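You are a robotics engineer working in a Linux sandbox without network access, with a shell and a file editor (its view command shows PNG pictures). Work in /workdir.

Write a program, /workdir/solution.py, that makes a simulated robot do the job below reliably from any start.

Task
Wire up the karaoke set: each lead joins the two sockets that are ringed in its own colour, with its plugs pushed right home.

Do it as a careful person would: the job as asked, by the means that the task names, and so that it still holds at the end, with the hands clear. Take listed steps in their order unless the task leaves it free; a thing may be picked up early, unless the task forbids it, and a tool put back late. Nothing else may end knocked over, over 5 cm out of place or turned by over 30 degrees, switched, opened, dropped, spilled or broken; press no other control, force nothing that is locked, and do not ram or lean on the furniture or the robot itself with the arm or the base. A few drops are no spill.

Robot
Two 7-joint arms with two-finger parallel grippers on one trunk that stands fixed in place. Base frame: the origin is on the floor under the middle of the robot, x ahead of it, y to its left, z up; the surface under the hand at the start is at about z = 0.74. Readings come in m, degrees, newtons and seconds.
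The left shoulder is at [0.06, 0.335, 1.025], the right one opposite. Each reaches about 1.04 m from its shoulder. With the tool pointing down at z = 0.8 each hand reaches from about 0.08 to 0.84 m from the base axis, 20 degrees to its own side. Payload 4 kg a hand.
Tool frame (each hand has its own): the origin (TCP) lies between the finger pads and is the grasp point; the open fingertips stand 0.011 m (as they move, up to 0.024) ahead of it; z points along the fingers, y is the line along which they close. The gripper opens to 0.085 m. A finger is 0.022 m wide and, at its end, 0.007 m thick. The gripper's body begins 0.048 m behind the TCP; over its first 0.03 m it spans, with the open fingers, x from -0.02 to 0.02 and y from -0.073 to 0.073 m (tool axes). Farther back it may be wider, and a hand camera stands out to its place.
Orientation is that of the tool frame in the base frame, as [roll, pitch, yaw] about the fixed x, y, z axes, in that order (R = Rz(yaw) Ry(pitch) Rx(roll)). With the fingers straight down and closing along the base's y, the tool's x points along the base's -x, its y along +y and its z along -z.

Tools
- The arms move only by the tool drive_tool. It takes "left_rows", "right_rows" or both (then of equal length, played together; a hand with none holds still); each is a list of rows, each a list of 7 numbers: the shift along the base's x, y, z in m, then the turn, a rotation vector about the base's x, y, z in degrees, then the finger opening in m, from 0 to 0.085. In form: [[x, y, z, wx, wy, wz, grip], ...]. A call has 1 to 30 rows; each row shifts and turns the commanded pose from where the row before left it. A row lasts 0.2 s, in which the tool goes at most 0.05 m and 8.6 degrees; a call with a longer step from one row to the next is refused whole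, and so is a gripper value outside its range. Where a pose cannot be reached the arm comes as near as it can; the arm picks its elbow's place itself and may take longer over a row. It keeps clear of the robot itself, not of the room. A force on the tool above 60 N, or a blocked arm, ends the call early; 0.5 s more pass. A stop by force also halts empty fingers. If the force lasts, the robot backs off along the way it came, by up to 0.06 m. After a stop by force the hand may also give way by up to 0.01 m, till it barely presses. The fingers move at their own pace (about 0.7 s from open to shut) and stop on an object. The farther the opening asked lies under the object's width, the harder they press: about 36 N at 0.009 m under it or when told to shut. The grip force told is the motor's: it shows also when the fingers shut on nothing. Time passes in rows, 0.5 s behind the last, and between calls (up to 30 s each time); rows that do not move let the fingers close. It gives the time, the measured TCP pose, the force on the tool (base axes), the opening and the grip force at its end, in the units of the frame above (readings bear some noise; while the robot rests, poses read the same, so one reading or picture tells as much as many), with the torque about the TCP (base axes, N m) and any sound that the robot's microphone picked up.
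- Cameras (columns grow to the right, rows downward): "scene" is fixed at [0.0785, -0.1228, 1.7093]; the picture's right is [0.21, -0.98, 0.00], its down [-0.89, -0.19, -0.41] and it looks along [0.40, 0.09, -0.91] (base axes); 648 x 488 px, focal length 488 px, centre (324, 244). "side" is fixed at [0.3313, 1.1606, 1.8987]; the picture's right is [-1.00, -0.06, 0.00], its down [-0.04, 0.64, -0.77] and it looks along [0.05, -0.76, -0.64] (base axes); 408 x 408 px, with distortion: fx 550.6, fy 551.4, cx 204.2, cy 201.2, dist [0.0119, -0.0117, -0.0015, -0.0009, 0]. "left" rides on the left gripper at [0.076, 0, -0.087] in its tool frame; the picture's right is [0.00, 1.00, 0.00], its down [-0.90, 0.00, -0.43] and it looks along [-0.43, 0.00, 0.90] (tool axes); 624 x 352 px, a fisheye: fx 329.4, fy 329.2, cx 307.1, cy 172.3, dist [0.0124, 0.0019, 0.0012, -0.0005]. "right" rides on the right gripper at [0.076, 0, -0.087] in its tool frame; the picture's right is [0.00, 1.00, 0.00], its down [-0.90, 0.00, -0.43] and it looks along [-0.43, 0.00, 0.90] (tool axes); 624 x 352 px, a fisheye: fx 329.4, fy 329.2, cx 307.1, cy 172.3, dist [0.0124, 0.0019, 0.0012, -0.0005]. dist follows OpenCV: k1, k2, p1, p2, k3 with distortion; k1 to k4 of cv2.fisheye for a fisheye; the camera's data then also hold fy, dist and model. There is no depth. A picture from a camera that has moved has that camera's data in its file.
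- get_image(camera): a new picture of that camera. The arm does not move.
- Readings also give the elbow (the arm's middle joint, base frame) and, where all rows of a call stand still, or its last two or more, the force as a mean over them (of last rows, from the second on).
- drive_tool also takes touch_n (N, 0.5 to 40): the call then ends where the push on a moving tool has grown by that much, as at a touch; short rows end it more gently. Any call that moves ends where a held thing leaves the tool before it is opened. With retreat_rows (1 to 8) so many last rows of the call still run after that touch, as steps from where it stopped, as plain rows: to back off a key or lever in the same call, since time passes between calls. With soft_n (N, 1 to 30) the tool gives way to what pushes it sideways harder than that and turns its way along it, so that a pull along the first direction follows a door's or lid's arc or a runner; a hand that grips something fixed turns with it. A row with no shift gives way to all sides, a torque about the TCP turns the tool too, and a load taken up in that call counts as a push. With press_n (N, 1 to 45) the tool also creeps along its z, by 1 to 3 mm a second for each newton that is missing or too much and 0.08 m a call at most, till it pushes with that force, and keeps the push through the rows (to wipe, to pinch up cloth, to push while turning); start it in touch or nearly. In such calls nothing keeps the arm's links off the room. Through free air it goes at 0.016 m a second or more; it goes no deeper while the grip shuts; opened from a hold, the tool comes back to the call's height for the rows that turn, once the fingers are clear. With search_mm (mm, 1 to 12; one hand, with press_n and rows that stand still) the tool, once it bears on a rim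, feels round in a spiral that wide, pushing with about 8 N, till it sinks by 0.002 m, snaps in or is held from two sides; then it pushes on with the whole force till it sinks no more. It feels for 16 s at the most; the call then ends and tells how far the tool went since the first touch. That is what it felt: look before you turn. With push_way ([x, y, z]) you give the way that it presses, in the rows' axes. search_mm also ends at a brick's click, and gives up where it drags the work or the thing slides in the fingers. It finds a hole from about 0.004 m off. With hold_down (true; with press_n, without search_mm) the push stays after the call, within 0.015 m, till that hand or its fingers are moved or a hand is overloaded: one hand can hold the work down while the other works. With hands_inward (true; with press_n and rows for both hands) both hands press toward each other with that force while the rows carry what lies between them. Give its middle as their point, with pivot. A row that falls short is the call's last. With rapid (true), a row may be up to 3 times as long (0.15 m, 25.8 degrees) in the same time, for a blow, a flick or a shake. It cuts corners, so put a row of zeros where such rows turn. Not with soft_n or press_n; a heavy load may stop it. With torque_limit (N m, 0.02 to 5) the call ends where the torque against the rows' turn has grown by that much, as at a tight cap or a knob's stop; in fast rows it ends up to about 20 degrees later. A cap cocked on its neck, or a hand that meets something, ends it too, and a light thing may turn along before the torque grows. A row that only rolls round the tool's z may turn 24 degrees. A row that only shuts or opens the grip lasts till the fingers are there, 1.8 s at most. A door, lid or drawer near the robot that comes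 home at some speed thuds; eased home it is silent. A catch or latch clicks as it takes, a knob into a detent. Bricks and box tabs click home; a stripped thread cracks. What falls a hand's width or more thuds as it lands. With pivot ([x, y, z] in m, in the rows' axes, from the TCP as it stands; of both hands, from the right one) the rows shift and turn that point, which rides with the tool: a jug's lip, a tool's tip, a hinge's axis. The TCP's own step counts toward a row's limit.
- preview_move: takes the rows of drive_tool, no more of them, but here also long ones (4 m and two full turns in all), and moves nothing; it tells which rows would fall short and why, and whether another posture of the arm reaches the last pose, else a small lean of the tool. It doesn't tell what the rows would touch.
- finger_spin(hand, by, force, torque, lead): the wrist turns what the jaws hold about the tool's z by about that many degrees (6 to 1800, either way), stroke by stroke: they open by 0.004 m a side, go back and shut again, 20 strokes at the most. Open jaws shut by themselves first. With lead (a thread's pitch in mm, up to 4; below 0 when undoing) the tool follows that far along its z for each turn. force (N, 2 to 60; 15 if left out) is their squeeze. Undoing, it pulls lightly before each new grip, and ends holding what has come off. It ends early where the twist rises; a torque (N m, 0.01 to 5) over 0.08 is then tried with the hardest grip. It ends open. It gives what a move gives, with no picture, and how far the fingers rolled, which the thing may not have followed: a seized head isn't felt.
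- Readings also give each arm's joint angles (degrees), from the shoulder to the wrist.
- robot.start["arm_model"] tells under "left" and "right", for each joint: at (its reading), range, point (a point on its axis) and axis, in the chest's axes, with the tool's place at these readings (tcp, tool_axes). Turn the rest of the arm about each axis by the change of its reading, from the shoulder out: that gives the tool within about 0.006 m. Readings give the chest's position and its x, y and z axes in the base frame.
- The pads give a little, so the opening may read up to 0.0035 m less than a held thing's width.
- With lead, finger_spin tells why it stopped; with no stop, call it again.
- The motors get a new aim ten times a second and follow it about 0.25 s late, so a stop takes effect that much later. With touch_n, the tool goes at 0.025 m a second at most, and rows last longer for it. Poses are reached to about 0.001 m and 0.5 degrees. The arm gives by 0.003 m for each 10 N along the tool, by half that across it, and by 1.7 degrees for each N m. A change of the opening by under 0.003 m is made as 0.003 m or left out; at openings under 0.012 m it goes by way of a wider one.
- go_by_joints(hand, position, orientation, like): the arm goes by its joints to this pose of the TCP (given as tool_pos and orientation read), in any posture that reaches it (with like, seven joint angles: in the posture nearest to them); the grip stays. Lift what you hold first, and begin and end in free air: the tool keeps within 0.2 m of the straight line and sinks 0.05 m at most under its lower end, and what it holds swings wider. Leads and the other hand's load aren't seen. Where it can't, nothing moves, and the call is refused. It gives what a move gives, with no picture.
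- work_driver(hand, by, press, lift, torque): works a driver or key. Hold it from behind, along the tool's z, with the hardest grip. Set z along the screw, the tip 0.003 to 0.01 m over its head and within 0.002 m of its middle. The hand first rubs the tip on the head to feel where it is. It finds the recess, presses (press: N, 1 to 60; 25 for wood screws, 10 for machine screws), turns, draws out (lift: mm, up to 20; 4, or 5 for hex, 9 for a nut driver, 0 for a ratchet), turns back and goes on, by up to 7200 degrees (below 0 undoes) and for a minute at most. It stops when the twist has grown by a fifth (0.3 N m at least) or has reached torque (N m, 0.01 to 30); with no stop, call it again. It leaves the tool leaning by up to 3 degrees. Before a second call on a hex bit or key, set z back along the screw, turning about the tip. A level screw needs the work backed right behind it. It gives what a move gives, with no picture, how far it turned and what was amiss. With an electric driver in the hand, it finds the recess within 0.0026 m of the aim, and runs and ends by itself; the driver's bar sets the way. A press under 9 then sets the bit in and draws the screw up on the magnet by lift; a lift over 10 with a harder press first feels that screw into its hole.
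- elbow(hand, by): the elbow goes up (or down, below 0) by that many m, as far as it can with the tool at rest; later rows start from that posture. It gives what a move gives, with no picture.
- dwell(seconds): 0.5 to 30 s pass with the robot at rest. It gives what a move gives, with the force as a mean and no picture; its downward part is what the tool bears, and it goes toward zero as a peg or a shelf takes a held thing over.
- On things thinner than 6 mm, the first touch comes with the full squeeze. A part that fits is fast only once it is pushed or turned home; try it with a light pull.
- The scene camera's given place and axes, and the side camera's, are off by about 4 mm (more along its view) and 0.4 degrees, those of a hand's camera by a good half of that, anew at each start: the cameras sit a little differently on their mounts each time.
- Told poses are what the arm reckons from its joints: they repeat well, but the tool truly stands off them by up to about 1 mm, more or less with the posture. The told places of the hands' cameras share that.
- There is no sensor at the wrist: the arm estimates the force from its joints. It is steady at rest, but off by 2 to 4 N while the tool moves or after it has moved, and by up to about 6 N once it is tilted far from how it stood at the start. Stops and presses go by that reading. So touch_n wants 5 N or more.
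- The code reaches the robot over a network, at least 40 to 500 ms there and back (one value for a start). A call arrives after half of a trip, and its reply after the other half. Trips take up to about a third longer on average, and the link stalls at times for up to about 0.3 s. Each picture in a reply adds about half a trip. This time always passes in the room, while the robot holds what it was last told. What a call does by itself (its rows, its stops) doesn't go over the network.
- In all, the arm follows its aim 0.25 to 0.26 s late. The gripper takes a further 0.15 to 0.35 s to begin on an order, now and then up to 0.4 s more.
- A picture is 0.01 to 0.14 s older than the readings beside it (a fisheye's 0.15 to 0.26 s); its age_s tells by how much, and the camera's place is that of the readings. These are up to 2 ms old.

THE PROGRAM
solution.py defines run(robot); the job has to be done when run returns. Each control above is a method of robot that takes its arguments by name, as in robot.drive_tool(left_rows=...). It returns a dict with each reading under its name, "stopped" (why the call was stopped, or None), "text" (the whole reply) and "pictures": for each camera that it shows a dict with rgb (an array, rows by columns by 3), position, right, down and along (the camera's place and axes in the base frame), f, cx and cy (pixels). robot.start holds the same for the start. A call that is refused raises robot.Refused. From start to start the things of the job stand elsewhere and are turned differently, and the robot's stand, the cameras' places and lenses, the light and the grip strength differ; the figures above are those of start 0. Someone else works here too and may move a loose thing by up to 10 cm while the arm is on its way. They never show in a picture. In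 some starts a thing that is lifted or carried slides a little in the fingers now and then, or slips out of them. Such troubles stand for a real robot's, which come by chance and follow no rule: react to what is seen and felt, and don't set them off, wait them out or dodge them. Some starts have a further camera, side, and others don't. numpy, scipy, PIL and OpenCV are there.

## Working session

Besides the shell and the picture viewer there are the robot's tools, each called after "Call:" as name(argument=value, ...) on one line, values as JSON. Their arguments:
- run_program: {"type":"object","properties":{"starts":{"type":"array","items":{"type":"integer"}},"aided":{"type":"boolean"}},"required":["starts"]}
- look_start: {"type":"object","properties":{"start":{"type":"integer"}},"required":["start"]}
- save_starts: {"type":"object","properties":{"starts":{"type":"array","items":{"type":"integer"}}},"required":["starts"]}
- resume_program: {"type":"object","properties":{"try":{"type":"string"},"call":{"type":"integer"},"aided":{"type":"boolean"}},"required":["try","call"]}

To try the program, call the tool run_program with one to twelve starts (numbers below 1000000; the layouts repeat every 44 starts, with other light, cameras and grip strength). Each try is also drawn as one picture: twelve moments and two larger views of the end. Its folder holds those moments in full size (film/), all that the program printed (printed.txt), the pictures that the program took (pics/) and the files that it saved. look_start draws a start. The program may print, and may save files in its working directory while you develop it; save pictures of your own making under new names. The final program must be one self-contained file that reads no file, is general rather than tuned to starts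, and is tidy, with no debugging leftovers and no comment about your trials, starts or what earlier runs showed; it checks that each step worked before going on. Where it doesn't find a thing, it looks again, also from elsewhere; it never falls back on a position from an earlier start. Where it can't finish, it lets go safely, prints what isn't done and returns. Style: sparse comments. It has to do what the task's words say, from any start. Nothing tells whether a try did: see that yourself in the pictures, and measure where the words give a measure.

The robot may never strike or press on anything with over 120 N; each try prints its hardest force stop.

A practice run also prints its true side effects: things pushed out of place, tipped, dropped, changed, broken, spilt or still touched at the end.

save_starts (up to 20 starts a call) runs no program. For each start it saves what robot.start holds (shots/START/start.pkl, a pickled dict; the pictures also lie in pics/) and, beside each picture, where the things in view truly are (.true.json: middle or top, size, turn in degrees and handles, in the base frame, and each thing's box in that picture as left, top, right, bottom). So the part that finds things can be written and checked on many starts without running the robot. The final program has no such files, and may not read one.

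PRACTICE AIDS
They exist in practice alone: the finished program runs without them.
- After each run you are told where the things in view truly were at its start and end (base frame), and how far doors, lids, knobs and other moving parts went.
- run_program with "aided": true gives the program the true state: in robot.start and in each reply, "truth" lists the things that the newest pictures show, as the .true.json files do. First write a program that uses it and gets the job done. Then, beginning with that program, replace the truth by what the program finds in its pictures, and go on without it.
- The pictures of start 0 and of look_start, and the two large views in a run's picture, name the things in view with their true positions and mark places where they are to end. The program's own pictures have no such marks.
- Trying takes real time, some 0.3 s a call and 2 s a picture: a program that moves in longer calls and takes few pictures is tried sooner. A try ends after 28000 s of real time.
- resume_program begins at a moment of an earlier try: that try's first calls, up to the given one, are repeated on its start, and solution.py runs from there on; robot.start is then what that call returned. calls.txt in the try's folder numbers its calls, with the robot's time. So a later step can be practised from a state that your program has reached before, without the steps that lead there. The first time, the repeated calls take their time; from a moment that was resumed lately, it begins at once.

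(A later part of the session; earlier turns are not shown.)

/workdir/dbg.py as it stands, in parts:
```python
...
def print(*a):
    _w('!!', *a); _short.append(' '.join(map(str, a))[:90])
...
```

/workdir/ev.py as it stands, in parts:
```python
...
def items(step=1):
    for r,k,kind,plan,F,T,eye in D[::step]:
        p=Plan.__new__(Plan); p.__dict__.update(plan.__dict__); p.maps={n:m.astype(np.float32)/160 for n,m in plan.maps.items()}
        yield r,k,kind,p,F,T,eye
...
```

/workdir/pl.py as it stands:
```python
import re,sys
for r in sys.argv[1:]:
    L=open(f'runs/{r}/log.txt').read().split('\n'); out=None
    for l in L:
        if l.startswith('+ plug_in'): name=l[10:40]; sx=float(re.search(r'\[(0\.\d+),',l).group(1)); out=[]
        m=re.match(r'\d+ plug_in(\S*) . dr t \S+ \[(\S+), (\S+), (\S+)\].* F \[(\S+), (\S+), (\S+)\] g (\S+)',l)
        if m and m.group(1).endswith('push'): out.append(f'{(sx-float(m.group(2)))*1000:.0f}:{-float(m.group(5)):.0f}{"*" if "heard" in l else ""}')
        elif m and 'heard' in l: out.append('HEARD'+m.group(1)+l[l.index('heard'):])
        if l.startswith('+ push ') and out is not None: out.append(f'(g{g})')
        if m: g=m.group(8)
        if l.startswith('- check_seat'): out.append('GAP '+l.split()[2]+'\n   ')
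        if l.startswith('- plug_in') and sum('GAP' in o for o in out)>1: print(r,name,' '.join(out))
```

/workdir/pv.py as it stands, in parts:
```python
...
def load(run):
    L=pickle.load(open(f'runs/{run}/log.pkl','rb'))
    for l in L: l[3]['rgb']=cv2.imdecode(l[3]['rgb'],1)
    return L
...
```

```bash
cd /workdir && cat src/c_see.py
```

```text
# ---------------------------------------------------------------- seeing

# Red and blue against green, in log colours, for each of COLOURS.
RING_TINTS = np.array([[0.08, -0.9], [-0.06, -0.02], [0.8, -0.14], [-0.47, 0.5]])


def lookup(image, columns, rows, outside):
    shape = columns.shape
    pad = -columns.size % 1024
    u, v = (np.pad(c.ravel(), (0, pad)).reshape(-1, 1024).astype(np.float32) for c in (columns, rows))
    out = cv2.remap(image, u, v, cv2.INTER_LINEAR, borderValue=(outside,) * 4)
    return out.reshape((-1,) + image.shape[2:])[:columns.size].reshape(shape + image.shape[2:])


def peaks(score, size, least, most):
    spots = np.argwhere((score == ndimage.maximum_filter(score, size)) & (score > least))
    return sorted(map(tuple, spots), key=lambda s: -score[s])[:most]


class View:
    """A picture of a hand's fisheye camera, in log colours."""

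    def __init__(self, picture, open_hand=True):
        self.eye = np.array(picture["position"], float)
        self.axes = np.array([picture[k] for k in ("right", "down", "along")], float)
        self.lens = picture
        self.image = np.log(cv2.GaussianBlur(picture["rgb"].astype(np.float32), (0, 0), 0.6) + 8)
        if open_hand:
            rows, columns = np.indices(self.image.shape[:2])
            u, v = np.abs(columns - picture["cx"]) / picture["f"], (rows - picture["cy"]) / picture["f"]
            self.image[(u > 0.28) & (v > np.clip(u - 0.335, 0.115, 0.3))] = 0.0

    def at(self, points):
        """The colour at each point; very dark where the picture does not show it."""
        x, y, z = np.moveaxis(((points - self.eye) @ self.axes.T).astype(np.float32), -1, 0)
        r = np.hypot(x, y) + 1e-9
        angle = np.arctan2(r, z)
        scale = angle * np.polyval(np.r_[self.lens["dist"][::-1], 1.0], angle ** 2) / r
        return lookup(self.image, self.lens["cx"] + self.lens["f"] * scale * x,
                      self.lens["cy"] + self.lens["fy"] * scale * y, 0.0)

    def finger_offset(self):
        """How far the camera sits to the right of the plane midway between the nearly shut fingers."""
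        edges = np.abs(cv2.Sobel(self.image.mean(-1), cv2.CV_32F, 1, 0))
        middles = self.lens["cx"] + span(18, 0.25)
        c, v, u = np.meshgrid(middles, self.lens["cy"] + np.arange(15, 90), np.arange(5, 45), indexing="ij")
        left, right = (np.sqrt(lookup(edges, c + side * u, v, 0.0)) for side in (-1, 1))
        score = (left * right).sum((1, 2)) / np.sqrt((left ** 2).sum((1, 2)) * (right ** 2).sum((1, 2)))
        return float(self.lens["cx"] - middles[score.argmax()]) * 0.118 / self.lens["f"]

    def onto(self, point, z):
        """Where the point seems to lie on the level z."""
        return self.eye + (point - self.eye) * (z - self.eye[2]) / (point[2] - self.eye[2])

    def ring_fit(self, places, heading, n):
        """How much like a socket's ring each place is, and the ring's colour."""
        angles = (np.arange(n) + 0.5) * 2 * np.pi / n
        circle = np.outer(np.cos(angles), beside(heading)) + np.outer(np.sin(angles), UP)
        seen = self.at(places[:, None] + np.r_[0.0075 * circle, 0.0145 * circle, np.zeros((1, 3))])
        panel = np.median(seen[:, n:2 * n], 1)
        tint = seen[:, :n].mean(1) - panel
        level = np.einsum("nkc,nc->nk", seen - panel[:, None], unit(tint + 1e-6))
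        ring, rim = level[:, :n], level[:, n:2 * n]
        score = ring.mean(1) - ring.std(1) - rim.mean(1) - 0.5 * rim.std(1) + 0.5 * (ring.mean(1) - level[:, -1])
        likely = (np.abs(panel[:, 0] - panel[:, 2]) < 0.5) & (seen.min((1, 2)) > 1.5) & (tint.max(1) > 0.3)
        return np.where(likely, score / (np.linalg.norm(tint, axis=1) + 0.4), 0.0), panel + tint

    def rings(self, low, high):
        """Rings at socket height between two corners: (score, colour, place), best first."""
        xs, ys = np.arange(low[0], high[0], 0.0015), np.arange(low[1], high[1], 0.003)
        places = grid(xs, ys, [SOCKET_Z])
        inside = (self.at(places)[:, 0] > 1.5) & (places[:, 0] > self.eye[0] + 0.01)
        score = np.zeros(len(places))
        if inside.any():
            score[inside] = np.max([self.ring_fit(places[inside], h, 8)[0] for h in (-25, 0, 25)], 0)
        found = []
        for i, j in peaks(score.reshape(len(xs), len(ys)), (15, 9), 0.3, 24):
            near = np.array([xs[i], ys[j], SOCKET_Z]) + grid(span(0.004, 0.0004), span(0.004, 0.0004), [0])
            fit, tints = max((self.ring_fit(near, h, 16) for h in (-25, 0, 25)), key=lambda f: f[0].max())
            weight = np.maximum(fit - 0.8 * fit.max(), 0)
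            r, g, b = tints[fit.argmax()]
            off = np.linalg.norm(RING_TINTS - [r - g, max(b - g, -1.0)], axis=1)
            if fit.max() > 0.45 and off.min() < 0.5 and max(r, g, b) > 4.2:
                found.append((float(fit.max()), COLOURS[off.argmin()], weight @ near / weight.sum()))
        return sorted(found, key=lambda f: -f[0])

    def panel_heading(self, socket, left, right):
        """The heading at which the top edge and the lettering of a low panel come out level."""
        points = grid(np.linspace(right + 0.005, left - 0.005, 48), np.arange(0.011, 0.046, 0.0007))
        best = 0.0
        for half, step in ((45.0, 1.0), (1.6, 0.2)):
            tries = best + span(half, step)
            seen = self.at(np.array([socket + points @ [beside(h), UP] for h in tries]))
            rise = np.diff(seen.mean(-1).reshape(len(tries), 48, -1), axis=2)
            score = (np.clip(rise, -0.15, 0.15).mean(1) ** 2).sum(1)
            best = tries[score.argmax()]
        weight = np.maximum(score - 0.95 * score.max(), 0)
        return float(weight @ tries / weight.sum())


def strip(back, front, near, far, step=0.0015):
    """Points to the left of a plug's axis, measured from the middle of its body."""
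    return grid(np.linspace(back, front, int((front - back) / step) + 2), np.linspace(near, far, int((far - near) / step) + 2))


def both(points):
    return np.r_[points, points * [1, -1]]


class Plug:
    """A plug seen from above: the middle of its body and the way its pin points."""

    def __init__(self, colour, middle, heading, score):
        self.colour, self.middle, self.heading, self.score = colour, middle, wrap(heading), score
        self.front = middle + BODY / 2 * ahead(heading)
        self.pose = np.r_[middle[:2], self.heading]
        self.plan, self.failures = None, 0

    def covers(self, point):
        along, across = (point - self.middle) @ ahead(self.heading), (point - self.middle) @ beside(self.heading)
        return -0.03 < along < BODY / 2 + PIN[self.colour] and abs(across) < 0.008


class Plan:
    """One level of a view, seen from above: how strongly each lead's colour stands out from the table."""

    def __init__(self, view, low, high, z, step=0.001):
        self.view, self.low, self.z, self.step = view, np.array(low[:2]), z, step
        xs, ys = np.arange(low[0], high[0], step), np.arange(low[1], high[1], step)
        seen = view.at(grid(xs, ys, [z])).reshape(len(xs), len(ys), 3)
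        shown = cv2.erode((seen[..., 0] > 2.0).astype(np.float32), np.ones((3, 3)))
        warmth, green = (seen[..., 0] + seen[..., 1]) / 2 - seen[..., 2], seen[..., 1] - seen[..., 0]
        wood = (warmth > 0.15) & (np.abs(green) < 0.3) & (seen[..., 1] > 3.5)
        table = np.median(seen[wood], 0) if wood.any() else np.full(3, 4.4)
        for blur, slack in ((0.03, 1.8), (0.015, 1.2)):
            d = seen - table
            wood = ((np.abs(d[..., 1] + 0.1 * slack) < 0.35 * slack) & (np.abs(d[..., 0] - d[..., 1]) < 0.15 * slack)
                    & (np.abs(d[..., 2] - d[..., 1]) < 0.15 * slack)).astype(np.float32)
            size = (int(blur / step) * 2 + 1,) * 2
            share, total = (cv2.blur(cv2.blur(m, size), size) for m in (wood, d * wood[..., None]))
            table = table + total / (share[..., None] + 0.02)
        r, g, b = np.moveaxis(np.exp(seen - table).astype(np.float32), -1, 0)
        warm = (r + g) / 2
        maps = (np.minimum(np.minimum(r, g) - b, 1.5 * r - 0.6) / 0.75, np.minimum(b - warm + 0.4 * np.maximum(g - 1.1, 0), 2 * r - 1.2),
                (r - g) / 0.7, (b - 2 * r) / 2.0)
        self.maps = {colour: np.clip(m, 0, 1.5) * shown for colour, m in zip(COLOURS, maps)}
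        halo = cv2.dilate(self.maps["blue"], np.ones((int(0.006 / step) | 1,) * 2))
        self.maps.update(wood=wood, shown=shown, white=np.maximum(self.maps["white"] - 2 * np.maximum(halo - 0.05, 0), 0))

    def read(self, name, poses, points):
        """The map at the points of each pose (x, y, heading)."""
        x, y = spread(poses, points)
        return lookup(self.maps[name], (y - self.low[1]) / self.step, (x - self.low[0]) / self.step, 0.0)

    def plug_fit(self, colour, poses, level):
        def mean(points):
            return np.clip(self.read(colour, poses, points) / level * 1.6 - 0.2, 0, 1).mean(1)

        r, end, pin = RADIUS[colour], BODY / 2, PIN[colour]
        side, flank = strip(-end + 0.001, end - 0.001, 0.003, r - 0.001), strip(-end, end, r + 0.0015, r + 0.004)
        left, right = mean(side), mean(side * [1, -1])
        body = 0.35 * np.minimum(left, right) + 0.2 * (left + right) + 0.25 * mean(both(strip(-end, end, 0.0005, 0.002)))
        around = 0.7 * mean(both(flank)) + 0.25 * mean(both(strip(end + 0.001, end + 0.005, 0.0035, r)))
        around += 0.15 * mean(both(strip(-end - 0.01, -end - 0.002, 0.005, r + 0.001)))
        cable = mean(both(strip(-end - 0.02, -end - 0.002, 0.0005, 0.0012)))
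        beyond = mean(both(strip(end + (pin + 0.002 if colour == "white" else 0.003), end + 0.022, 0.0005, 0.0015)))
        return body * (0.7 + 0.3 * cable) - around - 0.25 * beyond

    def refine(self, colour, pose, level):
        for steps in (grid(span(0.005, 0.001), span(0.002, 0.001), span(10, 2.5)),
                      grid(span(0.0016, 0.0004), span(0.0009, 0.0003), span(4, 1.0))):
            poses = pose + np.c_[steps[:, :2] @ [ahead(pose[2])[:2], beside(pose[2])[:2]], steps[:, 2]]
            fit = self.plug_fit(colour, poses, level)
            weight = np.maximum(fit - fit.max() + 0.02, 0)
            pose = weight @ poses / weight.sum()
        body, behind, beyond = (self.read(colour, pose, both(strip(back, front, 0.0005, 0.007))).mean() + 1e-6
                                for back, front in ((-0.012, 0.012), (-0.04, -0.028), (0.026, 0.036)))
        cable_like = 0.7 * np.clip(behind / body - 0.5, 0, 0.7) + 0.2 * min(beyond / body, 1) + 0.3 * max(0.6 - body, 0)
        return Plug(colour, np.r_[pose[:2], self.z], pose[2], float(fit.max() - cable_like))

    def clutter(self, colour, pose, radius):
        """How much of other cables lies on a piece of a lead or where the fingers come down beside it."""
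        zone = both(strip(-0.014, 0.012, 0.0, radius + 0.012))
        own = self.read(colour, pose, zone)[0]
        other = np.max([self.read(c, pose, zone)[0] for c in COLOURS if c != colour], 0)
        return float(np.where(np.abs(zone[:, 1]) > radius + 0.004, np.maximum(own, other) > 0.4, other > 0.4 + 2 * own).mean())

    def share(self, colours, pose, zone):
        return sum(float((self.read(colour, pose, zone) > 0.4).mean()) for colour in colours)

    def shoulder(self, colour, place, heading):
        """How far a plug that sticks in the socket at the place stands out from home; None if none shows."""
        steps = grid(np.arange(-0.006, PIN[colour] + 0.004, 0.0005), span(0.004, 0.0005))
        poses = np.c_[(place - np.outer(BODY + steps[:, 0], ahead(heading)) + np.outer(steps[:, 1], beside(heading)))[:, :2], 0 * steps[:, 0] + heading]
        r = RADIUS[colour]
        level = max(0.45, float(np.percentile(self.read(colour, poses, strip(0.006, 0.012, 0, 0)), 80)))
        body, behind, flank = (np.clip(self.read(colour, poses, both(points)) / level, 0, 1).mean(1) for points in (
            strip(0.0005, 0.01, 0.003, r - 0.0005), strip(-0.008, -0.0005, 0.005, r), strip(0.0005, 0.01, r + 0.001, r + 0.003)))
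        fit = body - 0.7 * behind - 0.5 * flank
        weight = np.maximum(fit - fit.max() + 0.03, 0)
        return float(weight @ steps[:, 0] / weight.sum()) if fit.max() > 0.3 else None

    def cable_fit(self, colour, poses):
        """How much like a cable that runs back from each pose the map is."""
        on, off = (np.minimum(self.read(colour, poses, points), 0.7).mean(1)
                   for points in (both(strip(-0.015, -0.001, 0.0003, 0.001)), both(strip(-0.015, -0.001, 0.005, 0.006))))
        return on - 0.5 * off

    def on_cable(self, colour, pose, doubt):
        """The piece of cable nearest to the pose, and how clear it is."""
        steps = grid(span(doubt, 0.0005), span(24, 3))
        poses = pose + np.c_[np.outer(steps[:, 0], beside(pose[2])[:2]), steps[:, 1]]
        fit = (self.cable_fit(colour, poses) + self.cable_fit(colour, poses + [0, 0, 180])) / 2
        k = (fit - 0.05 * np.abs(steps[:, 0]) / doubt).argmax()
        return poses[k], fit[k]

    def trace(self, colour, pose, length):
        """Poses every 5 mm along the cable that runs back from the pose."""
        poses, bends = [self.on_cable(colour, pose, 0.005)[0]], span(36, 3)
        while len(poses) * 0.005 < length:
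            tries = poses[-1] + np.outer(bends, [0, 0, 1])
            fit = self.cable_fit(colour, tries) - 0.002 * np.abs(bends)
            if fit.max() < 0.08:
                break
            poses.append(tries[fit.argmax()] - 0.005 * ahead(tries[fit.argmax(), 2]))
        return np.array(poses)

    def edge(self, axis, share):
        """Where the wood begins along x or y, if the view shows that."""
        shown, wood = self.maps["shown"].sum(1 - axis), (self.maps["wood"] * self.maps["shown"]).sum(1 - axis)
        k = int(np.cumsum(wood - share * shown).argmin())
        return self.low[axis] + k * self.step if shown[:k].sum() * self.step ** 2 > 0.001 else None

    def plugs(self):
        """The plugs that show in full, best first."""
        found = sorted((p for colour in COLOURS for p in self.candidates(colour)), key=lambda p: -p.score)
        return [p for k, p in enumerate(found) if not any(q.covers(p.middle) for q in found[:k])]

    def candidates(self, colour):
        blob = cv2.morphologyEx(cv2.GaussianBlur(self.maps[colour], (0, 0), 0.001 / self.step), cv2.MORPH_OPEN,
                                cv2.getStructuringElement(cv2.MORPH_ELLIPSE, (int(0.007 / self.step) | 1,) * 2))
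        blob = cv2.GaussianBlur(blob, (0, 0), 0.005 / self.step)
        found = []
        for spot in peaks(blob, int(0.02 / self.step), 0.12, 16):
            pose = np.r_[self.low + self.step * np.array(spot), 0.0]
            level = max(0.45, float(np.percentile(self.read(colour, pose, both(strip(-0.005, 0.005, 0, 0.005))), 65)))
            steps = grid(span(0.008, 0.004), span(175, 7))
            poses = pose + np.c_[steps[:, :1] * np.c_[np.cos(np.radians(steps[:, 1])), np.sin(np.radians(steps[:, 1]))], steps[:, 1]]
            fit = self.plug_fit(colour, poses, level)
            if fit.max() > 0.25:
                pose = poses[fit.argmax()]
                plug = max((self.refine(colour, pose + [0, 0, flip], level) for flip in (0, 180)), key=lambda p: p.score)
                shown = self.read("shown", plug.pose, both(strip(-0.024, 0.018, 0, 0.008, 0.003))).min()
                if plug.score > 0.4 and shown > 0.5:
                    found.append(plug)
        return found
```

```bash
cd /workdir && cat src/b_arm.py; ls runs runs/021*
```

```text
# ---------------------------------------------------------------- arms

# Balls that cover the shut hand, in the tool frame: x, y, z, radius; and their shift as it opens.
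HAND_BALLS = np.array([
    [0, 0.004, 0.012, 0.013], [0, -0.004, 0.012, 0.013],
    [0, 0.030, -0.030, 0.022], [0, -0.030, -0.030, 0.022],
    [0, 0.040, -0.060, 0.022], [0, -0.040, -0.060, 0.022],
    [0, 0, -0.090, 0.042], [0, 0, -0.130, 0.046],
    [0.082, 0, -0.098, 0.024], [-0.045, 0, -0.110, 0.028],
    [0.062, 0.028, -0.155, 0.022], [0.062, -0.028, -0.155, 0.022]])
SPREAD = np.r_[[[0, side * y, z] for y, z in ((0.5, -0.12), (0.28, -0.08), (0.12, 0)) for side in (1, -1)], np.zeros((6, 3))]
# Balls along the links: first joint, second joint, share of the way, radius.
LINK_BALLS = [(1, 3, 0.25, 0.06), (1, 3, 0.5, 0.055), (1, 3, 0.75, 0.06), (1, 3, 1.0, 0.068),
              (3, 5, 0.3, 0.055), (3, 5, 0.65, 0.05), (3, 5, 1.0, 0.06),
              (5, 6, 0.4, 0.048), (5, 6, 0.8, 0.048)]
RADII = np.r_[[b[3] for b in LINK_BALLS], HAND_BALLS[:, 3]]
SWIVELS = np.radians(np.arange(-90, 91, 6.0))


def about(axis, angles):
    k = np.array([[0, -axis[2], axis[1]], [axis[2], 0, -axis[0]], [-axis[1], axis[0], 0]])
    return np.eye(3) + np.sin(angles)[:, None, None] * k + (1 - np.cos(angles))[:, None, None] * (k @ k)


class Arm:
    """Kinematics of one arm; joint angles come in rows, in degrees."""

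    def __init__(self, model, origin, axes):
        self.limits = np.array(model["range"], float)
        self.points = np.array(model["point"]) @ axes + origin
        self.axes = unit(np.array(model["axis"]) @ axes)
        self.tcp = np.array(model["tcp"]) @ axes + origin
        self.tool = Rotation.from_matrix((np.array(model["tool_axes"]) @ axes).T).as_matrix()
        self.tcp, self.tool, self.points, self.axes = (v[0] for v in self.fk(-np.array(model["at"])))
        self.signs = np.sign(self.axes[:, 1] + self.axes[:, 2])

    def fk(self, q):
        q = np.radians(np.atleast_2d(q))
        r, t = np.tile(np.eye(3), (len(q), 1, 1)), np.zeros((len(q), 3))
        points, axes = [], []
        for i in range(7):
            points.append(r @ self.points[i] + t)
            axes.append(r @ self.axes[i])
            r = r @ about(self.axes[i], q[:, i])
            t = points[-1] - r @ self.points[i]
        return r @ self.tcp + t, r @ self.tool, np.stack(points, 1), np.stack(axes, 1)

    def track(self, q, pose, rounds=3):
        """The least joint motion to the pose, as the controller makes it, and what is left over."""
        for k in range(rounds + 1):
            p, r, points, axes = self.fk(q)
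            e = np.c_[pose[0] - p, 0.3 * np.radians(turn_between(r, pose[1]))]
            if k == rounds:
                return q, np.linalg.norm(e, axis=1)
            jt = np.concatenate([np.cross(axes, p[:, None] - points), 0.3 * axes], 2)
            dq = jt @ np.linalg.solve(np.swapaxes(jt, 1, 2) @ jt + 2e-5 * np.eye(6), e[..., None])
            q = q + np.clip(np.degrees(dq[..., 0]), -15, 15)

    def postures(self, pose):
        """Joint angles for the pose, for every place of the elbow and both ways of the wrist."""
        shoulder = self.points[1]
        upper, fore, hand = self.points[3, 2] - shoulder[2], self.points[5, 2] - self.points[3, 2], self.tcp[2] - self.points[5, 2]
        reach = pose[0] - hand * pose[1][:, 2] - shoulder
        d = np.linalg.norm(reach)
        if not upper - fore + 0.05 < d < upper + fore - 0.005:
            return np.zeros((0, 7))
        u = reach / d
        v = unit(UP - u[2] * u)
        c = (upper ** 2 + d ** 2 - fore ** 2) / (2 * upper * d)
        e1 = u * c + np.sqrt(1 - c * c) * (np.outer(np.cos(SWIVELS), v) + np.outer(np.sin(SWIVELS), np.cross(u, v)))
        r, angles = np.tile(np.eye(3), (len(e1), 1, 1)), []
        for link in (e1, (reach - upper * e1) / fore, np.tile(pose[1][:, 2], (len(e1), 1))):
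            f = np.einsum("nji,nj->ni", r, link)
            angles += [np.arctan2(f[:, 1], f[:, 0]), np.arccos(np.clip(f[:, 2], -1, 1))]
            r = r @ about(UP, angles[-2]) @ about((0, 1, 0), angles[-1])
        m = np.swapaxes(r, 1, 2) @ pose[1] @ self.tool.T
        q = np.degrees(np.column_stack(angles + [np.arctan2(m[:, 1, 0], m[:, 0, 0])])) * self.signs
        q = np.r_[q, q * [1, 1, 1, 1, 1, -1, 1] + [0, 0, 0, 0, 180, 0, 180]]
        q, miss = self.track(wrap(q), pose, 2)
        return q[(miss < 0.002) & (self.slack(q) > 1.0)]

    def slack(self, q):
        q = np.atleast_2d(q)
        room = np.minimum(q - self.limits[:, 0], self.limits[:, 1] - q)
        return (room * [1, 1, 1, 2.5, 1, 1, 1]).min(1)

    def swing(self, a, b):
        """How far the tool strays from the straight line as the joints go from a to b; sinking counts five times."""
        p = self.fk(np.linspace(a, b, 15))[0]
        return max(np.linalg.norm(p - np.linspace(p[0], p[-1], 15), axis=1).max(), 5 * (min(p[0, 2], p[-1, 2]) - p[:, 2].min()))

    def balls(self, q, opening):
        p, r, points, _ = self.fk(q)
        links = np.stack([points[:, a] * (1 - s) + points[:, b] * s for a, b, s, _ in LINK_BALLS], 1)
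        return np.concatenate([links, p[:, None] + (HAND_BALLS[:, :3] + opening * SPREAD) @ np.swapaxes(r, 1, 2)], 1)


class Room:
    """What an arm has to keep clear of: boxes, the table, the wall on the right, the robot itself."""

    def __init__(self, arm, boxes, wall, other):
        self.arm, self.wall, self.other = arm, wall, other
        self.boxes = [(centre, turn(UP, heading), half) for centre, heading, half in boxes]

    def gaps(self, q, opening, floor=TABLE):
        """The least gaps of the links, of the hand and of the fingertips."""
        c = self.arm.balls(q, opening)
        d = np.minimum(c[..., 1] - self.wall, c[..., 2] - floor)
        d = np.minimum(d, np.hypot(c[..., 0], c[..., 1]) - 0.08)
        for centre, axes, half in self.boxes:
            local = np.abs((c - centre) @ axes) - half
            d = np.minimum(d, np.linalg.norm(np.maximum(local, 0), axis=-1) + np.minimum(local.max(-1), 0))
        apart = np.linalg.norm(c[:, :, None] - self.other, axis=-1) - RADII - 0.02
        d = np.minimum(d, apart.min(-1))
        own = np.linalg.norm(c[:, 6:, None] - (self.arm.points[1] - np.outer([0, 0.1, 0.2], UP)), axis=-1) - 0.065
        d[:, 6:] = np.minimum(d[:, 6:], own.min(-1))
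        d = d - RADII
        n = len(LINK_BALLS)
        return d[:, :n].min(1), d[:, n + 2:].min(1), d[:, n:n + 2].min(1)

    def cost(self, q, opening):
        links, hand, tips = self.gaps(q, opening)
        slack = self.arm.slack(q)
        cost = (np.maximum(0.06 - links, 0) / 0.02) ** 2 + (np.maximum(0.015 - hand, 0) / 0.008) ** 2
        cost += (np.maximum(20 - slack, 0) / 8) ** 2 + (q[:, 2] / 70) ** 2
        cost += 3 * np.exp(-(q[:, 5] / 15) ** 2) * np.sin(np.radians(q[:, 4])) ** 2
        return np.where((links < 0.015) | (hand < 0.002) | (tips < -0.001) | (slack < 4), np.inf, cost)

    def follow(self, q, poses):
        """For each posture at the first pose, the worst cost on straight moves through the others."""
        q, worst = q.copy(), np.zeros(len(q))
        for pose in (p for a, b in zip(poses, poses[1:]) for p in between(a, b)):
            live = np.isfinite(worst)
            if not live.any():
                break
            q[live], miss = self.arm.track(q[live], pose)
            worst[live] = np.where(miss < 0.002, np.maximum(worst[live], self.cost(q[live], pose[2])), np.inf)
        return worst

    def starts(self, poses, onward=None):
        """Postures at the first pose from which straight moves reach the others, and what each costs."""
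        q = self.arm.postures(poses[0])
        cost = self.cost(q, poses[0][2]) if len(q) else np.zeros(0)
        live = np.isfinite(cost)
        cost[live] = np.maximum(cost[live], (onward or self).follow(q[live], poses))
        return q[np.isfinite(cost)], cost[np.isfinite(cost)]

    def effort(self, poses):
        return self.starts(poses)[1].min(initial=np.inf)

    def passable(self, a, b, opening, margins, leash):
        """Whether the joints can go straight from a to b; near the ends as close as the ends are."""
        s = np.linspace(0, 1, int(np.abs(b - a).max() / 3) + 3)
        q = a + s[:, None] * (b - a)
        p = self.arm.fk(q)[0]
        if (p < (0.17, -0.6, TABLE)).any() or (p > (0.8, 0.4, 1.4)).any() or self.arm.swing(a, b) > 0.25:
            return False
        if leash is not None:
            reach = np.linalg.norm(p - leash, axis=1)
            if reach.max() > max(0.36, reach[0] + 0.01, reach[-1] + 0.01):
                return False
        return all((gap >= np.minimum(margin, np.minimum(gap[0] + 0.08 * s, gap[-1] + 0.08 * (1 - s)) - 0.003)).all()
                   for gap, margin in zip(self.gaps(q, opening, CABLES), margins))

    def route(self, start, goals, costs, known, opening, margins, leash, random):
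        """Postures that lead from the start to one of the goals, and which goal that is; known postures may help."""
        for count in (0, 60, 150, 300, 300):
            share = random.beta(0.6, 0.6, (8 * count + 1, 1))
            via = start + share * (goals[random.integers(len(goals), size=len(share))] - start)
            via += random.normal(size=via.shape) * random.uniform(4, 15 + count / 10, share.shape)
            roomy = np.all([gap > margin + 0.01 for gap, margin in zip(self.gaps(via, opening, CABLES), margins)], 0)
            via = via[roomy & (self.arm.slack(via) > 6) & (np.abs(via[:, 5]) > 8)][:count]
            nodes = np.r_[[start], goals, via, np.reshape(known[-12:] if count else [], (-1, 7))]
            p = self.arm.fk(nodes)[0]
            weights = 1 + np.linalg.norm(nodes[:, None] - nodes, axis=-1) / 100 + np.linalg.norm(p[:, None] - p, axis=-1) / 0.15
            weights[1:len(goals) + 1] = 0
            good = set()
            for _ in range(40 + 3 * count):
                far, back = dijkstra(weights, indices=0, return_predecessors=True)
                totals = far[1:len(goals) + 1] + costs
                if not totals.min() < (np.inf if count else costs.min() + 9):
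                    break
                path = [int(totals.argmin()) + 1]
                while path[0]:
                    path.insert(0, int(back[path[0]]))
                for i, j in zip(path, path[1:]):
                    if (i, j) not in good and not self.passable(nodes[i], nodes[j], opening, margins, leash):
                        weights[i, j] = 0
                        break
                    good.add((i, j))
                else:
                    return nodes[path[1:]], path[-1] - 1
        return None, None
runs:
003_start0
004_start0
005_start0
006_start0
007_start0
008_start0
009_start2
009_start7
010_start10
010_start12
010_start13
010_start2
010_start20
010_start25
010_start26
010_start8
011_start0
012_start0
013_start0
014_start0
015_start0
016_start0
016_start1
017_start0
017_start1
018_start1
018_start2
018_start3
019_start1
019_start2
019_start3
020_start10
020_start12
020_start4
020_start5
020_start7
020_start8
021_start11
021_start12
021_start13
021_start4
021_start5
021_start6
021_start8
021_start9

runs/021_start11:
calls.txt
film
film.png
log.pkl
log.txt
pics
printed.txt
solution.py

runs/021_start12:
calls.txt
film
film.png
log.pkl
log.txt
pics
printed.txt
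solution.py

runs/021_start13:
calls.txt
film
film.png
log.pkl
log.txt
pics
printed.txt
solution.py

runs/021_start4:
calls.txt
film
film.png
log.pkl
log.txt
pics
printed.txt
solution.py

runs/021_start5:
calls.txt
film
film.png
log.pkl
log.txt
pics
printed.txt
solution.py

runs/021_start6:
calls.txt
film
film.png
log.pkl
log.txt
pics
printed.txt
solution.py

runs/021_start8:
calls.txt
film
film.png
log.pkl
log.txt
pics
printed.txt
solution.py

runs/021_start9:
calls.txt
film
film.png
log.pkl
log.txt
pics
printed.txt
solution.py
```

```bash
cd /workdir && python pl.py 021_start6 021_start4 021_start5 021_start8 021_start9 021_start11 021_start12 021_start13; cat runs/021_start6/printed.txt | tail -40
```

```text
021_start6 [left <red@speaker [0.6122, -0 (g0.0127) 40:-0 36:-0 34:1 34:4 33:8 32:11 31:14 31:18 30:22 28:23 26:22 26:3 GAP 0.0047
    (g0.0069) 62:5 62:8 62:10 62:13 62:18 62:20 58:20* 58:3 GAP 0.0006
   
021_start6 [left <white@player [0.6101, 0 (g0.0127) 40:-0 36:0 33:1 32:4 31:8 30:11 29:13 28:14 28:18 27:21 25:20 25:-1 GAP 0.0047
    (g0.0069) 61:4 61:8 61:14 61:18 61:22 56:20* 56:2 GAP 0.0013
   
021_start6 [left <yellow@screen [0.6131,  (g0.0127) 38:0 34:-0 31:1 30:4 28:6 27:10 27:12 26:15 26:19 25:21 22:18 22:4 GAP 0.0010
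    (g0.006) 56:6 56:10 56:14 54:16 54:20 53:24 53:29 53:30 52:31 53:32 52:33 53:34 52:36 52:37 55:5 GAP 0.0016
    (g0.006) 57:4 57:8 56:12 55:15 55:21 54:23 54:27 54:28 54:28 54:29 53:29 54:31 53:31 56:6 GAP 0.0017
    (g0.006) 56:5 56:9 55:11 54:16 54:19 53:23 53:28 53:29 53:30 53:32 52:33 52:33 52:36 52:38 55:6 GAP 0.0014
   
021_start4 [right <blue@microphone [0.611 (g0.0148) 60:2 55:2 50:3 45:5 44:8 41:7 38:8 37:10 37:14 36:19 36:23 29:16 26:15 26:5* GAP 0.0006
    (g0.0068) 56:5 56:9 55:14 55:17 54:20 54:24 54:28 54:29 54:31 54:32 53:34 53:2 GAP 0.0000
    (g0.0065) 56:6 55:10 55:14 55:19 55:21 55:27 55:30 55:30 55:32 54:34 54:3 GAP -0.0002
    (g0.0065) 55:6 55:10 55:13 55:18 55:23 55:28 55:31 55:33 54:33 53:35 52:36 51:3 GAP -0.0002
   
021_start4 [right <blue@speaker [0.6119,  (g0.0148) 59:3 54:4 49:3 45:5 41:8 40:11 38:11 38:18 36:20 35:25 35:29 33:32 26:22 26:6 GAP 0.0023
    (g0.0068) 58:7 58:14 58:17 57:21 56:24* 56:7 GAP 0.0010
   
021_start4 [right <red@speaker [0.6118, - (g0.0127) 41:3 38:3 36:4 34:6 33:10 32:12 31:15 30:19 30:23 30:26 27:27 27:6 GAP 0.0042
    (g0.0068) 62:6 62:11 62:16 62:20 58:20* 58:4 GAP 0.0002
   
021_start5 [right <blue@speaker [0.7093,  (g0.0147) 62:0 57:3 54:7 49:3 45:6 41:6 39:7 38:9 37:15 36:18 36:22 31:20 28:17 28:2 GAP 0.0013
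    (g0.0059) 60:5 60:10 60:14 60:19 59:22* 59:4 GAP 0.0008
   
021_start9 [right <blue@speaker [0.6606,  (g0.0148) 59:-1 55:-1 49:-2 45:-0 41:1 38:2 37:7 37:11 35:11 34:17 29:13 26:13 25:2 GAP 0.0008
    (g0.0067) 57:3 57:6 57:12 56:14* 56:2 GAP 0.0003
   
021_start9 [right <red@player [0.66, -0.0 (g0.0129) 41:-2 38:-1 36:1 35:5 33:7 32:10 31:12 30:16 28:16 28:2 GAP 0.0023
    (g0.0064) 60:2 61:8 59:12* 59:2 GAP 0.0004
   
021_start11 [right <blue@speaker [0.6601,  (g0.0149) 60:2 55:2 50:2 46:3 45:10 42:9 39:10 39:14 36:14 35:18 34:21 34:26 28:21 25:19 25:3 GAP -0.0014
    (g0.0072) 56:3 56:9 56:14* 56:-1 GAP -0.0009
   
021_start11 [right <red@player [0.6591, -0 (g0.0128) 37:0 34:-1 32:2 31:5 29:9 28:12 28:17 27:20 27:24 27:29 27:31 27:34 27:4 GAP 0.0055
    (g0.0072) 59:3 59:10 59:14 59:19 55:17* 55:3 GAP 0.0014
   
021_start13 [left <yellow@player [0.611, 0 (g0.0128) 43:2 39:1 36:1 35:3 33:5 31:9 29:10 29:3 GAP 0.0008
    (g0.0064) 60:7* 60:3 GAP 0.0019
   
behind True | behind True | behind False | behind False | behind False | Not done: the yellow socket of the screen has its plug only part way in. cpu 25
```

```bash
cd /workdir && grep -n "plug_in" runs/021_start6/log.txt | grep -E "^\S+\+|^\S+-" ; grep -h "heard" runs/021_*/log.txt | sed -E 's/.*(heard[^]]*).*/\1/' | sort | uniq -c
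```

```text
88:+ plug_in [right <blue@microphone [0.6099, -0.3727]>]
116:- plug_in None [<blue@microphone [0.612, -0.3741]>] cpu 0.2  
137:+ plug_in [right <blue@speaker [0.6096, -0.2486]>]
163:- plug_in None [<blue@speaker [0.6122, -0.246]>] cpu 0.2  
184:+ plug_in [left <red@speaker [0.6122, -0.192]>]
231:- plug_in None [<red@speaker [0.6125, -0.1955]>] cpu 0.2  
251:+ plug_in [right <red@player [0.6113, -0.0542]>]
273:- plug_in None [<red@player [0.6098, -0.0549]>] cpu 0.2  
320:+ plug_in [left <white@player [0.6101, 0.0001]>]
366:- plug_in None [<white@player [0.6126, -0.0003]>] cpu 0.2  
386:+ plug_in [left <white@speaker [0.6125, -0.1415]>]
407:- plug_in None [<white@speaker [0.6123, -0.1436]>] cpu 0.2  
428:+ plug_in [left <yellow@screen [0.6131, 0.1697]>]
539:- plug_in None [<yellow@screen [0.6116, 0.1686]>] cpu 0.5  
558:+ plug_in [left <yellow@player [0.6129, 0.0547]>]
580:- plug_in None [<yellow@player [0.6122, 0.0544]>] cpu 0.2  
     63 heard: snap'
```

```bash
cd /workdir && sed -n 428,470p runs/021_start6/log.txt | cut -c1-220; python - <<'E'
import pickle
L=pickle.load(open('runs/021_start6/log.pkl','rb'))
for n,tag,h,pic,rd,tr in L[-14:]:
    print(n,tag,h)
    for t in (tr or []):
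        if 'yellow' in str(t.get('name')) : print('   ',{k:v for k,v in t.items() if k!='box'})
E
```

```text
+ plug_in [left <yellow@screen [0.6131, 0.1697]>]
298 plug_in l dr t 588.3 [0.537, 0.1693, 0.8371] [179.8, -25.1, 0.2] F [-0.2, -1.3, -0.7] g 0.0127 38.0   
299 plug_in l dr t 589.6 [0.5355, 0.1698, 0.8036] [179.8, -25.1, 0.1] F [0.8, -1.1, -0.7] g 0.0127 37.9   
300 plug_in PIC 54 left
301 plug_in l dr t 592.0 [0.5703, 0.1681, 0.803] [179.9, -24.6, 0.1] F [0.2, -0.9, 0.1] g 0.0127 38.1   
+ push [left [_ _ 0.0000] _ 32 0.0000]
302 plug_in>push l dr t 593.2 [0.5751, 0.1695, 0.8032] [-179.8, -25.1, 0.0] F [-0.4, 1.0, -1.5] g 0.0127 38.1   
303 plug_in>push l dr t 594.4 [0.5788, 0.1683, 0.8032] [-179.9, -25.0, 0.0] F [0.0, -0.6, -2.0] g 0.0127 37.6   
304 plug_in>push l dr t 595.6 [0.5817, 0.1687, 0.8033] [-179.9, -25.0, 0.0] F [-1.0, -1.0, -1.6] g 0.0127 38.2   
305 plug_in>push l dr t 596.8 [0.5834, 0.1688, 0.8034] [179.7, -24.3, 0.3] F [-3.8, -0.2, 0.3] g 0.0127 37.4   
306 plug_in>push l dr t 597.9 [0.5846, 0.169, 0.8032] [180.0, -24.8, -0.3] F [-6.4, -0.1, 1.6] g 0.0127 38.1   
307 plug_in>push l dr t 599.1 [0.5856, 0.1689, 0.8029] [-179.9, -24.6, -0.3] F [-9.8, 0.1, 2.3] g 0.0127 37.5   
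308 plug_in>push l dr t 600.3 [0.5861, 0.1686, 0.8025] [-179.9, -24.7, 0.3] F [-12.4, 0.4, 1.6] g 0.0127 37.3   
309 plug_in>push l dr t 601.4 [0.5869, 0.169, 0.8017] [-179.8, -24.3, -0.1] F [-14.8, 0.6, 1.1] g 0.0127 37.9   
310 plug_in>push l dr t 602.6 [0.5871, 0.1689, 0.8015] [-179.8, -24.5, 0.0] F [-18.7, 2.0, 0.6] g 0.0127 38.0   
311 plug_in>push l dr t 603.8 [0.5879, 0.1689, 0.8015] [-179.7, -24.7, -0.3] F [-21.3, 3.5, -0.1] g 0.0127 38.4   
312 plug_in>push l dr t 605.0 [0.5909, 0.1689, 0.8024] [179.8, -24.9, 0.0] F [-18.2, 4.3, -6.0] g 0.0127 37.9   
313 plug_in>push l dr t 606.1 [0.5909, 0.1688, 0.8025] [179.9, -24.8, 0.1] F [-3.8, 0.8, -0.8] g 0.0127 37.5   
- push False [] cpu 0.0  
+ check_seat [left <yellow@screen [0.6116, 0.1686]>]
314 plug_in>check_seat l dr t 608.3 [0.5911, 0.1691, 0.8027] [179.8, -25.1, 0.1] F [-3.0, 0.4, -0.9] g 0.0304 0.4   
315 plug_in>check_seat l dr t 610.3 [0.5619, 0.1699, 0.8635] [179.7, -25.3, 0.1] F [0.3, -0.5, -0.2] g 0.0304 0.1   
316 plug_in>check_seat l dr t 612.5 [0.5623, 0.1695, 0.8628] [179.8, -25.3, 0.1] F [0.8, -0.2, 0.1] g 0.0848 0.0   
317 plug_in>check_seat PIC 55 left
- check_seat 0.0010 [<yellow@screen [0.6116, 0.1686]>] cpu 0.0  
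+ push_from_behind [left <yellow@screen [0.6116, 0.1686]> _ 0.0010]
318 plug_in>push_from_behind l dr t 615.1 [0.5623, 0.1694, 0.8627] [179.8, -25.3, 0.1] F [0.8, -0.3, 0.2] g 0.0239 0.0   
319 plug_in>push_from_behind l dr t 617.4 [0.5574, 0.1687, 0.7965] [-180.0, -24.8, 0.1] F [0.2, -0.8, 0.9] g 0.0239 0.0   
320 plug_in>push_from_behind l dr t 618.4 [0.5574, 0.1686, 0.7968] [179.9, -24.8, 0.1] F [0.2, -0.6, 0.8] g 0.0239 0.0   
321 plug_in>push_from_behind l dr t 620.4 [0.5571, 0.1683, 0.7977] [-180.0, -24.8, 0.1] F [-3.1, 0.4, 3.4] g 0.006 36.1   
+ push [left [_ _ 0.0000] _ 48 0.0060]
322 plug_in>push_from_behind>push l dr t 621.6 [0.5571, 0.1686, 0.7976] [-180.0, -24.5, -0.4] F [-6.5, -0.4, 2.5] g 0.0056 36.0   
323 plug_in>push_from_behind>push l dr t 622.8 [0.557, 0.1685, 0.7976] [-179.5, -24.7, -0.1] F [-10.2, -0.4, 1.4] g 0.0056 36.4   
324 plug_in>push_from_behind>push l dr t 623.9 [0.5572, 0.1685, 0.7978] [-180.0, -24.4, 0.0] F [-14.3, 0.3, 1.5] g 0.0056 36.0   
325 plug_in>push_from_behind>push l dr t 625.1 [0.5594, 0.1677, 0.7996] [179.9, -24.5, -0.1] F [-16.3, 0.0, 2.6] g 0.0041 34.2   
326 plug_in>push_from_behind>push l dr t 626.3 [0.5595, 0.168, 0.7992] [179.7, -24.9, 0.2] F [-20.4, -0.4, 4.2] g 0.0041 33.8   
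327 plug_in>push_from_behind>push l dr t 627.5 [0.56, 0.1683, 0.7993] [-179.9, -24.5, -0.4] F [-24.5, -0.6, 5.6] g 0.0041 33.8   
328 plug_in>push_from_behind>push l dr t 628.6 [0.5603, 0.1682, 0.7992] [-179.7, -24.8, 0.1] F [-29.0, -1.0, 8.8] g 0.0041 34.1   
329 plug_in>push_from_behind>push l dr t 629.8 [0.5605, 0.1685, 0.7993] [-180.0, -24.5, -0.1] F [-29.9, -0.8, 12.1] g 0.0041 33.5   
330 plug_in>push_from_behind>push l dr t 631.0 [0.5606, 0.1684, 0.7992] [180.0, -24.0, -0.2] F [-31.4, -1.4, 14.4] g 0.0041 34.3   
331 plug_in>push_from_behind>push l dr t 632.2 [0.5604, 0.1686, 0.7991] [179.8, -24.7, 0.0] F [-32.1, -1.2, 16.4] g 0.0041 34.1   
332 plug_in>push_from_behind>push l dr t 633.3 [0.5606, 0.1687, 0.7991] [179.8, -24.2, 0.0] F [-32.8, -1.5, 18.3] g 0.0043 34.3   
333 plug_in>push_from_behind>push l dr t 634.5 [0.5605, 0.1686, 0.799] [-179.9, -24.6, 0.5] F [-34.1, -1.6, 20.4] g 0.0043 34.7   
296 pick left
    {'name': 'yellow lead', 'centre': [0.534, 0.179, 0.743], 'corners': [[0.54, 0.275, 0.742], [0.473, 0.114, 0.747], [0.506, 0.051, 0.746], [0.578, 0.262, 0.742]], 'top_z': 0.747}
    {'name': 'yellow plug', 'centre': [0.503, 0.03, 0.747], 'size': [0.013, 0.013, 0.048], 'yaw': -8.0, 'tilt': 90, 'foot_top_z': [0.74, 0.753]}
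    {'name': 'yellow plug', 'centre': [0.454, 0.104, 0.747], 'size': [0.013, 0.013, 0.048], 'yaw': -65.0, 'tilt': 90, 'foot_top_z': [0.74, 0.753]}
300 plug_in left
    {'name': 'yellow lead', 'centre': [0.522, 0.23, 0.749], 'corners': [[0.544, 0.319, 0.742], [0.516, 0.109, 0.746], [0.516, 0.109, 0.746], [0.575, 0.307, 0.743]], 'top_z': 0.782}
    {'name': 'yellow plug', 'centre': [0.515, 0.088, 0.747], 'size': [0.013, 0.013, 0.048], 'yaw': -4.0, 'tilt': 90, 'foot_top_z': [0.74, 0.753]}
    {'name': 'yellow plug', 'centre': [0.541, 0.17, 0.782], 'size': [0.013, 0.013, 0.048], 'yaw': 90.0, 'tilt': 90, 'foot_top_z': [0.775, 0.789]}
317 plug_in>check_seat left
    {'name': 'yellow lead', 'centre': [0.518, 0.243, 0.748], 'corners': [[0.531, 0.34, 0.742], [0.494, 0.335, 0.742], [0.515, 0.122, 0.746], [0.573, 0.169, 0.78]], 'top_z': 0.78}
    {'name': 'yellow plug', 'centre': [0.515, 0.101, 0.747], 'size': [0.013, 0.013, 0.048], 'yaw': 1.0, 'tilt': 90, 'foot_top_z': [0.74, 0.753]}
    {'name': 'yellow plug', 'centre': [0.594, 0.169, 0.781], 'size': [0.013, 0.013, 0.048], 'yaw': 90.0, 'tilt': 93, 'foot_top_z': [0.773, 0.789]}
340 plug_in>check_seat left
    {'name': 'yellow lead', 'centre': [0.505, 0.242, 0.748], 'corners': [[0.504, 0.34, 0.742], [0.468, 0.332, 0.742], [0.513, 0.123, 0.746], [0.573, 0.169, 0.779]], 'top_z': 0.779}
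    {'name': 'yellow plug', 'centre': [0.515, 0.102, 0.747], 'size': [0.013, 0.013, 0.048], 'yaw': 5.0, 'tilt': 90, 'foot_top_z': [0.74, 0.753]}
    {'name': 'yellow plug', 'centre': [0.594, 0.169, 0.781], 'size': [0.013, 0.013, 0.048], 'yaw': 89.0, 'tilt': 94, 'foot_top_z': [0.772, 0.79]}
362 plug_in>check_seat left
    {'name': 'yellow lead', 'centre': [0.501, 0.241, 0.748], 'corners': [[0.494, 0.341, 0.742], [0.459, 0.326, 0.742], [0.513, 0.123, 0.746], [0.573, 0.169, 0.779]], 'top_z': 0.779}
    {'name': 'yellow plug', 'centre': [0.515, 0.102, 0.747], 'size': [0.013, 0.013, 0.048], 'yaw': 7.0, 'tilt': 90, 'foot_top_z': [0.74, 0.753]}
    {'name': 'yellow plug', 'centre': [0.594, 0.169, 0.781], 'size': [0.013, 0.013, 0.048], 'yaw': 90.0, 'tilt': 94, 'foot_top_z': [0.772, 0.789]}
385 plug_in>check_seat left
    {'name': 'yellow lead', 'centre': [0.499, 0.24, 0.748], 'corners': [[0.489, 0.34, 0.742], [0.455, 0.325, 0.742], [0.512, 0.123, 0.746], [0.573, 0.169, 0.779]], 'top_z': 0.779}
    {'name': 'yellow plug', 'centre': [0.515, 0.102, 0.747], 'size': [0.013, 0.013, 0.048], 'yaw': 8.0, 'tilt': 90, 'foot_top_z': [0.74, 0.753]}
    {'name': 'yellow plug', 'centre': [0.595, 0.169, 0.781], 'size': [0.013, 0.013, 0.048], 'yaw': 90.0, 'tilt': 94, 'foot_top_z': [0.772, 0.789]}
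387 survey left
    {'name': 'yellow lead', 'centre': [0.499, 0.24, 0.748], 'corners': [[0.489, 0.34, 0.742], [0.455, 0.325, 0.742], [0.512, 0.123, 0.746], [0.573, 0.169, 0.779]], 'top_z': 0.779}
    {'name': 'yellow plug', 'centre': [0.515, 0.102, 0.747], 'size': [0.013, 0.013, 0.048], 'yaw': 8.0, 'tilt': 90, 'foot_top_z': [0.74, 0.753]}
    {'name': 'yellow plug', 'centre': [0.595, 0.169, 0.781], 'size': [0.013, 0.013, 0.048], 'yaw': 90.0, 'tilt': 94, 'foot_top_z': [0.772, 0.789]}
388 survey right
    {'name': 'yellow lead', 'centre': [0.499, 0.24, 0.748], 'corners': [[0.489, 0.34, 0.742], [0.455, 0.325, 0.742], [0.512, 0.123, 0.746], [0.573, 0.169, 0.779]], 'top_z': 0.779}
    {'name': 'yellow plug', 'centre': [0.515, 0.102, 0.747], 'size': [0.013, 0.013, 0.048], 'yaw': 8.0, 'tilt': 90, 'foot_top_z': [0.74, 0.753]}
    {'name': 'yellow plug', 'centre': [0.595, 0.169, 0.781], 'size': [0.013, 0.013, 0.048], 'yaw': 90.0, 'tilt': 94, 'foot_top_z': [0.772, 0.789]}
390 pick>find_again left
    {'name': 'yellow lead', 'centre': [0.499, 0.24, 0.748], 'corners': [[0.489, 0.34, 0.742], [0.455, 0.325, 0.742], [0.512, 0.123, 0.746], [0.573, 0.169, 0.779]], 'top_z': 0.779}
    {'name': 'yellow plug', 'centre': [0.515, 0.102, 0.747], 'size': [0.013, 0.013, 0.048], 'yaw': 8.0, 'tilt': 90, 'foot_top_z': [0.74, 0.753]}
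    {'name': 'yellow plug', 'centre': [0.595, 0.169, 0.781], 'size': [0.013, 0.013, 0.048], 'yaw': 90.0, 'tilt': 94, 'foot_top_z': [0.772, 0.789]}
395 pick left
    {'name': 'yellow lead', 'centre': [0.498, 0.24, 0.748], 'corners': [[0.489, 0.34, 0.742], [0.455, 0.325, 0.742], [0.51, 0.123, 0.746], [0.573, 0.169, 0.779]], 'top_z': 0.779}
    {'name': 'yellow plug', 'centre': [0.514, 0.102, 0.746], 'size': [0.013, 0.013, 0.048], 'yaw': 9.0, 'tilt': 90, 'foot_top_z': [0.74, 0.753]}
    {'name': 'yellow plug', 'centre': [0.595, 0.169, 0.781], 'size': [0.013, 0.013, 0.048], 'yaw': 90.0, 'tilt': 94, 'foot_top_z': [0.772, 0.789]}
399 plug_in left
    {'name': 'yellow lead', 'centre': [0.447, 0.126, 0.757], 'corners': [[0.356, 0.161, 0.742], [0.357, 0.114, 0.743], [0.543, 0.055, 0.782], [0.573, 0.169, 0.78]], 'top_z': 0.782}
    {'name': 'yellow plug', 'centre': [0.565, 0.055, 0.782], 'size': [0.013, 0.013, 0.048], 'yaw': 90.0, 'tilt': 90, 'foot_top_z': [0.775, 0.789]}
    {'name': 'yellow plug', 'centre': [0.594, 0.169, 0.781], 'size': [0.013, 0.013, 0.048], 'yaw': 90.0, 'tilt': 93, 'foot_top_z': [0.772, 0.789]}
413 plug_in>check_seat left
    {'name': 'yellow lead', 'centre': [0.462, 0.121, 0.757], 'corners': [[0.371, 0.151, 0.742], [0.371, 0.105, 0.742], [0.575, 0.054, 0.781], [0.573, 0.169, 0.78]], 'top_z': 0.781}
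    {'name': 'yellow plug', 'centre': [0.596, 0.054, 0.782], 'size': [0.013, 0.013, 0.048], 'yaw': 91.0, 'tilt': 91, 'foot_top_z': [0.774, 0.789]}
    {'name': 'yellow plug', 'centre': [0.594, 0.169, 0.781], 'size': [0.013, 0.013, 0.048], 'yaw': 90.0, 'tilt': 93, 'foot_top_z': [0.773, 0.789]}
416 inspect left
    {'name': 'yellow lead', 'centre': [0.462, 0.121, 0.757], 'corners': [[0.371, 0.151, 0.742], [0.371, 0.105, 0.742], [0.575, 0.054, 0.781], [0.573, 0.169, 0.78]], 'top_z': 0.781}
    {'name': 'yellow plug', 'centre': [0.596, 0.054, 0.782], 'size': [0.013, 0.013, 0.048], 'yaw': 91.0, 'tilt': 91, 'foot_top_z': [0.774, 0.789]}
    {'name': 'yellow plug', 'centre': [0.594, 0.169, 0.781], 'size': [0.013, 0.013, 0.048], 'yaw': 90.0, 'tilt': 93, 'foot_top_z': [0.773, 0.789]}
419 inspect right
    {'name': 'yellow lead', 'centre': [0.462, 0.121, 0.757], 'corners': [[0.371, 0.151, 0.742], [0.371, 0.105, 0.742], [0.575, 0.054, 0.781], [0.573, 0.169, 0.78]], 'top_z': 0.781}
    {'name': 'yellow plug', 'centre': [0.596, 0.054, 0.782], 'size': [0.013, 0.013, 0.048], 'yaw': 91.0, 'tilt': 91, 'foot_top_z': [0.774, 0.789]}
    {'name': 'yellow plug', 'centre': [0.594, 0.169, 0.781], 'size': [0.013, 0.013, 0.048], 'yaw': 90.0, 'tilt': 93, 'foot_top_z': [0.773, 0.789]}
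```

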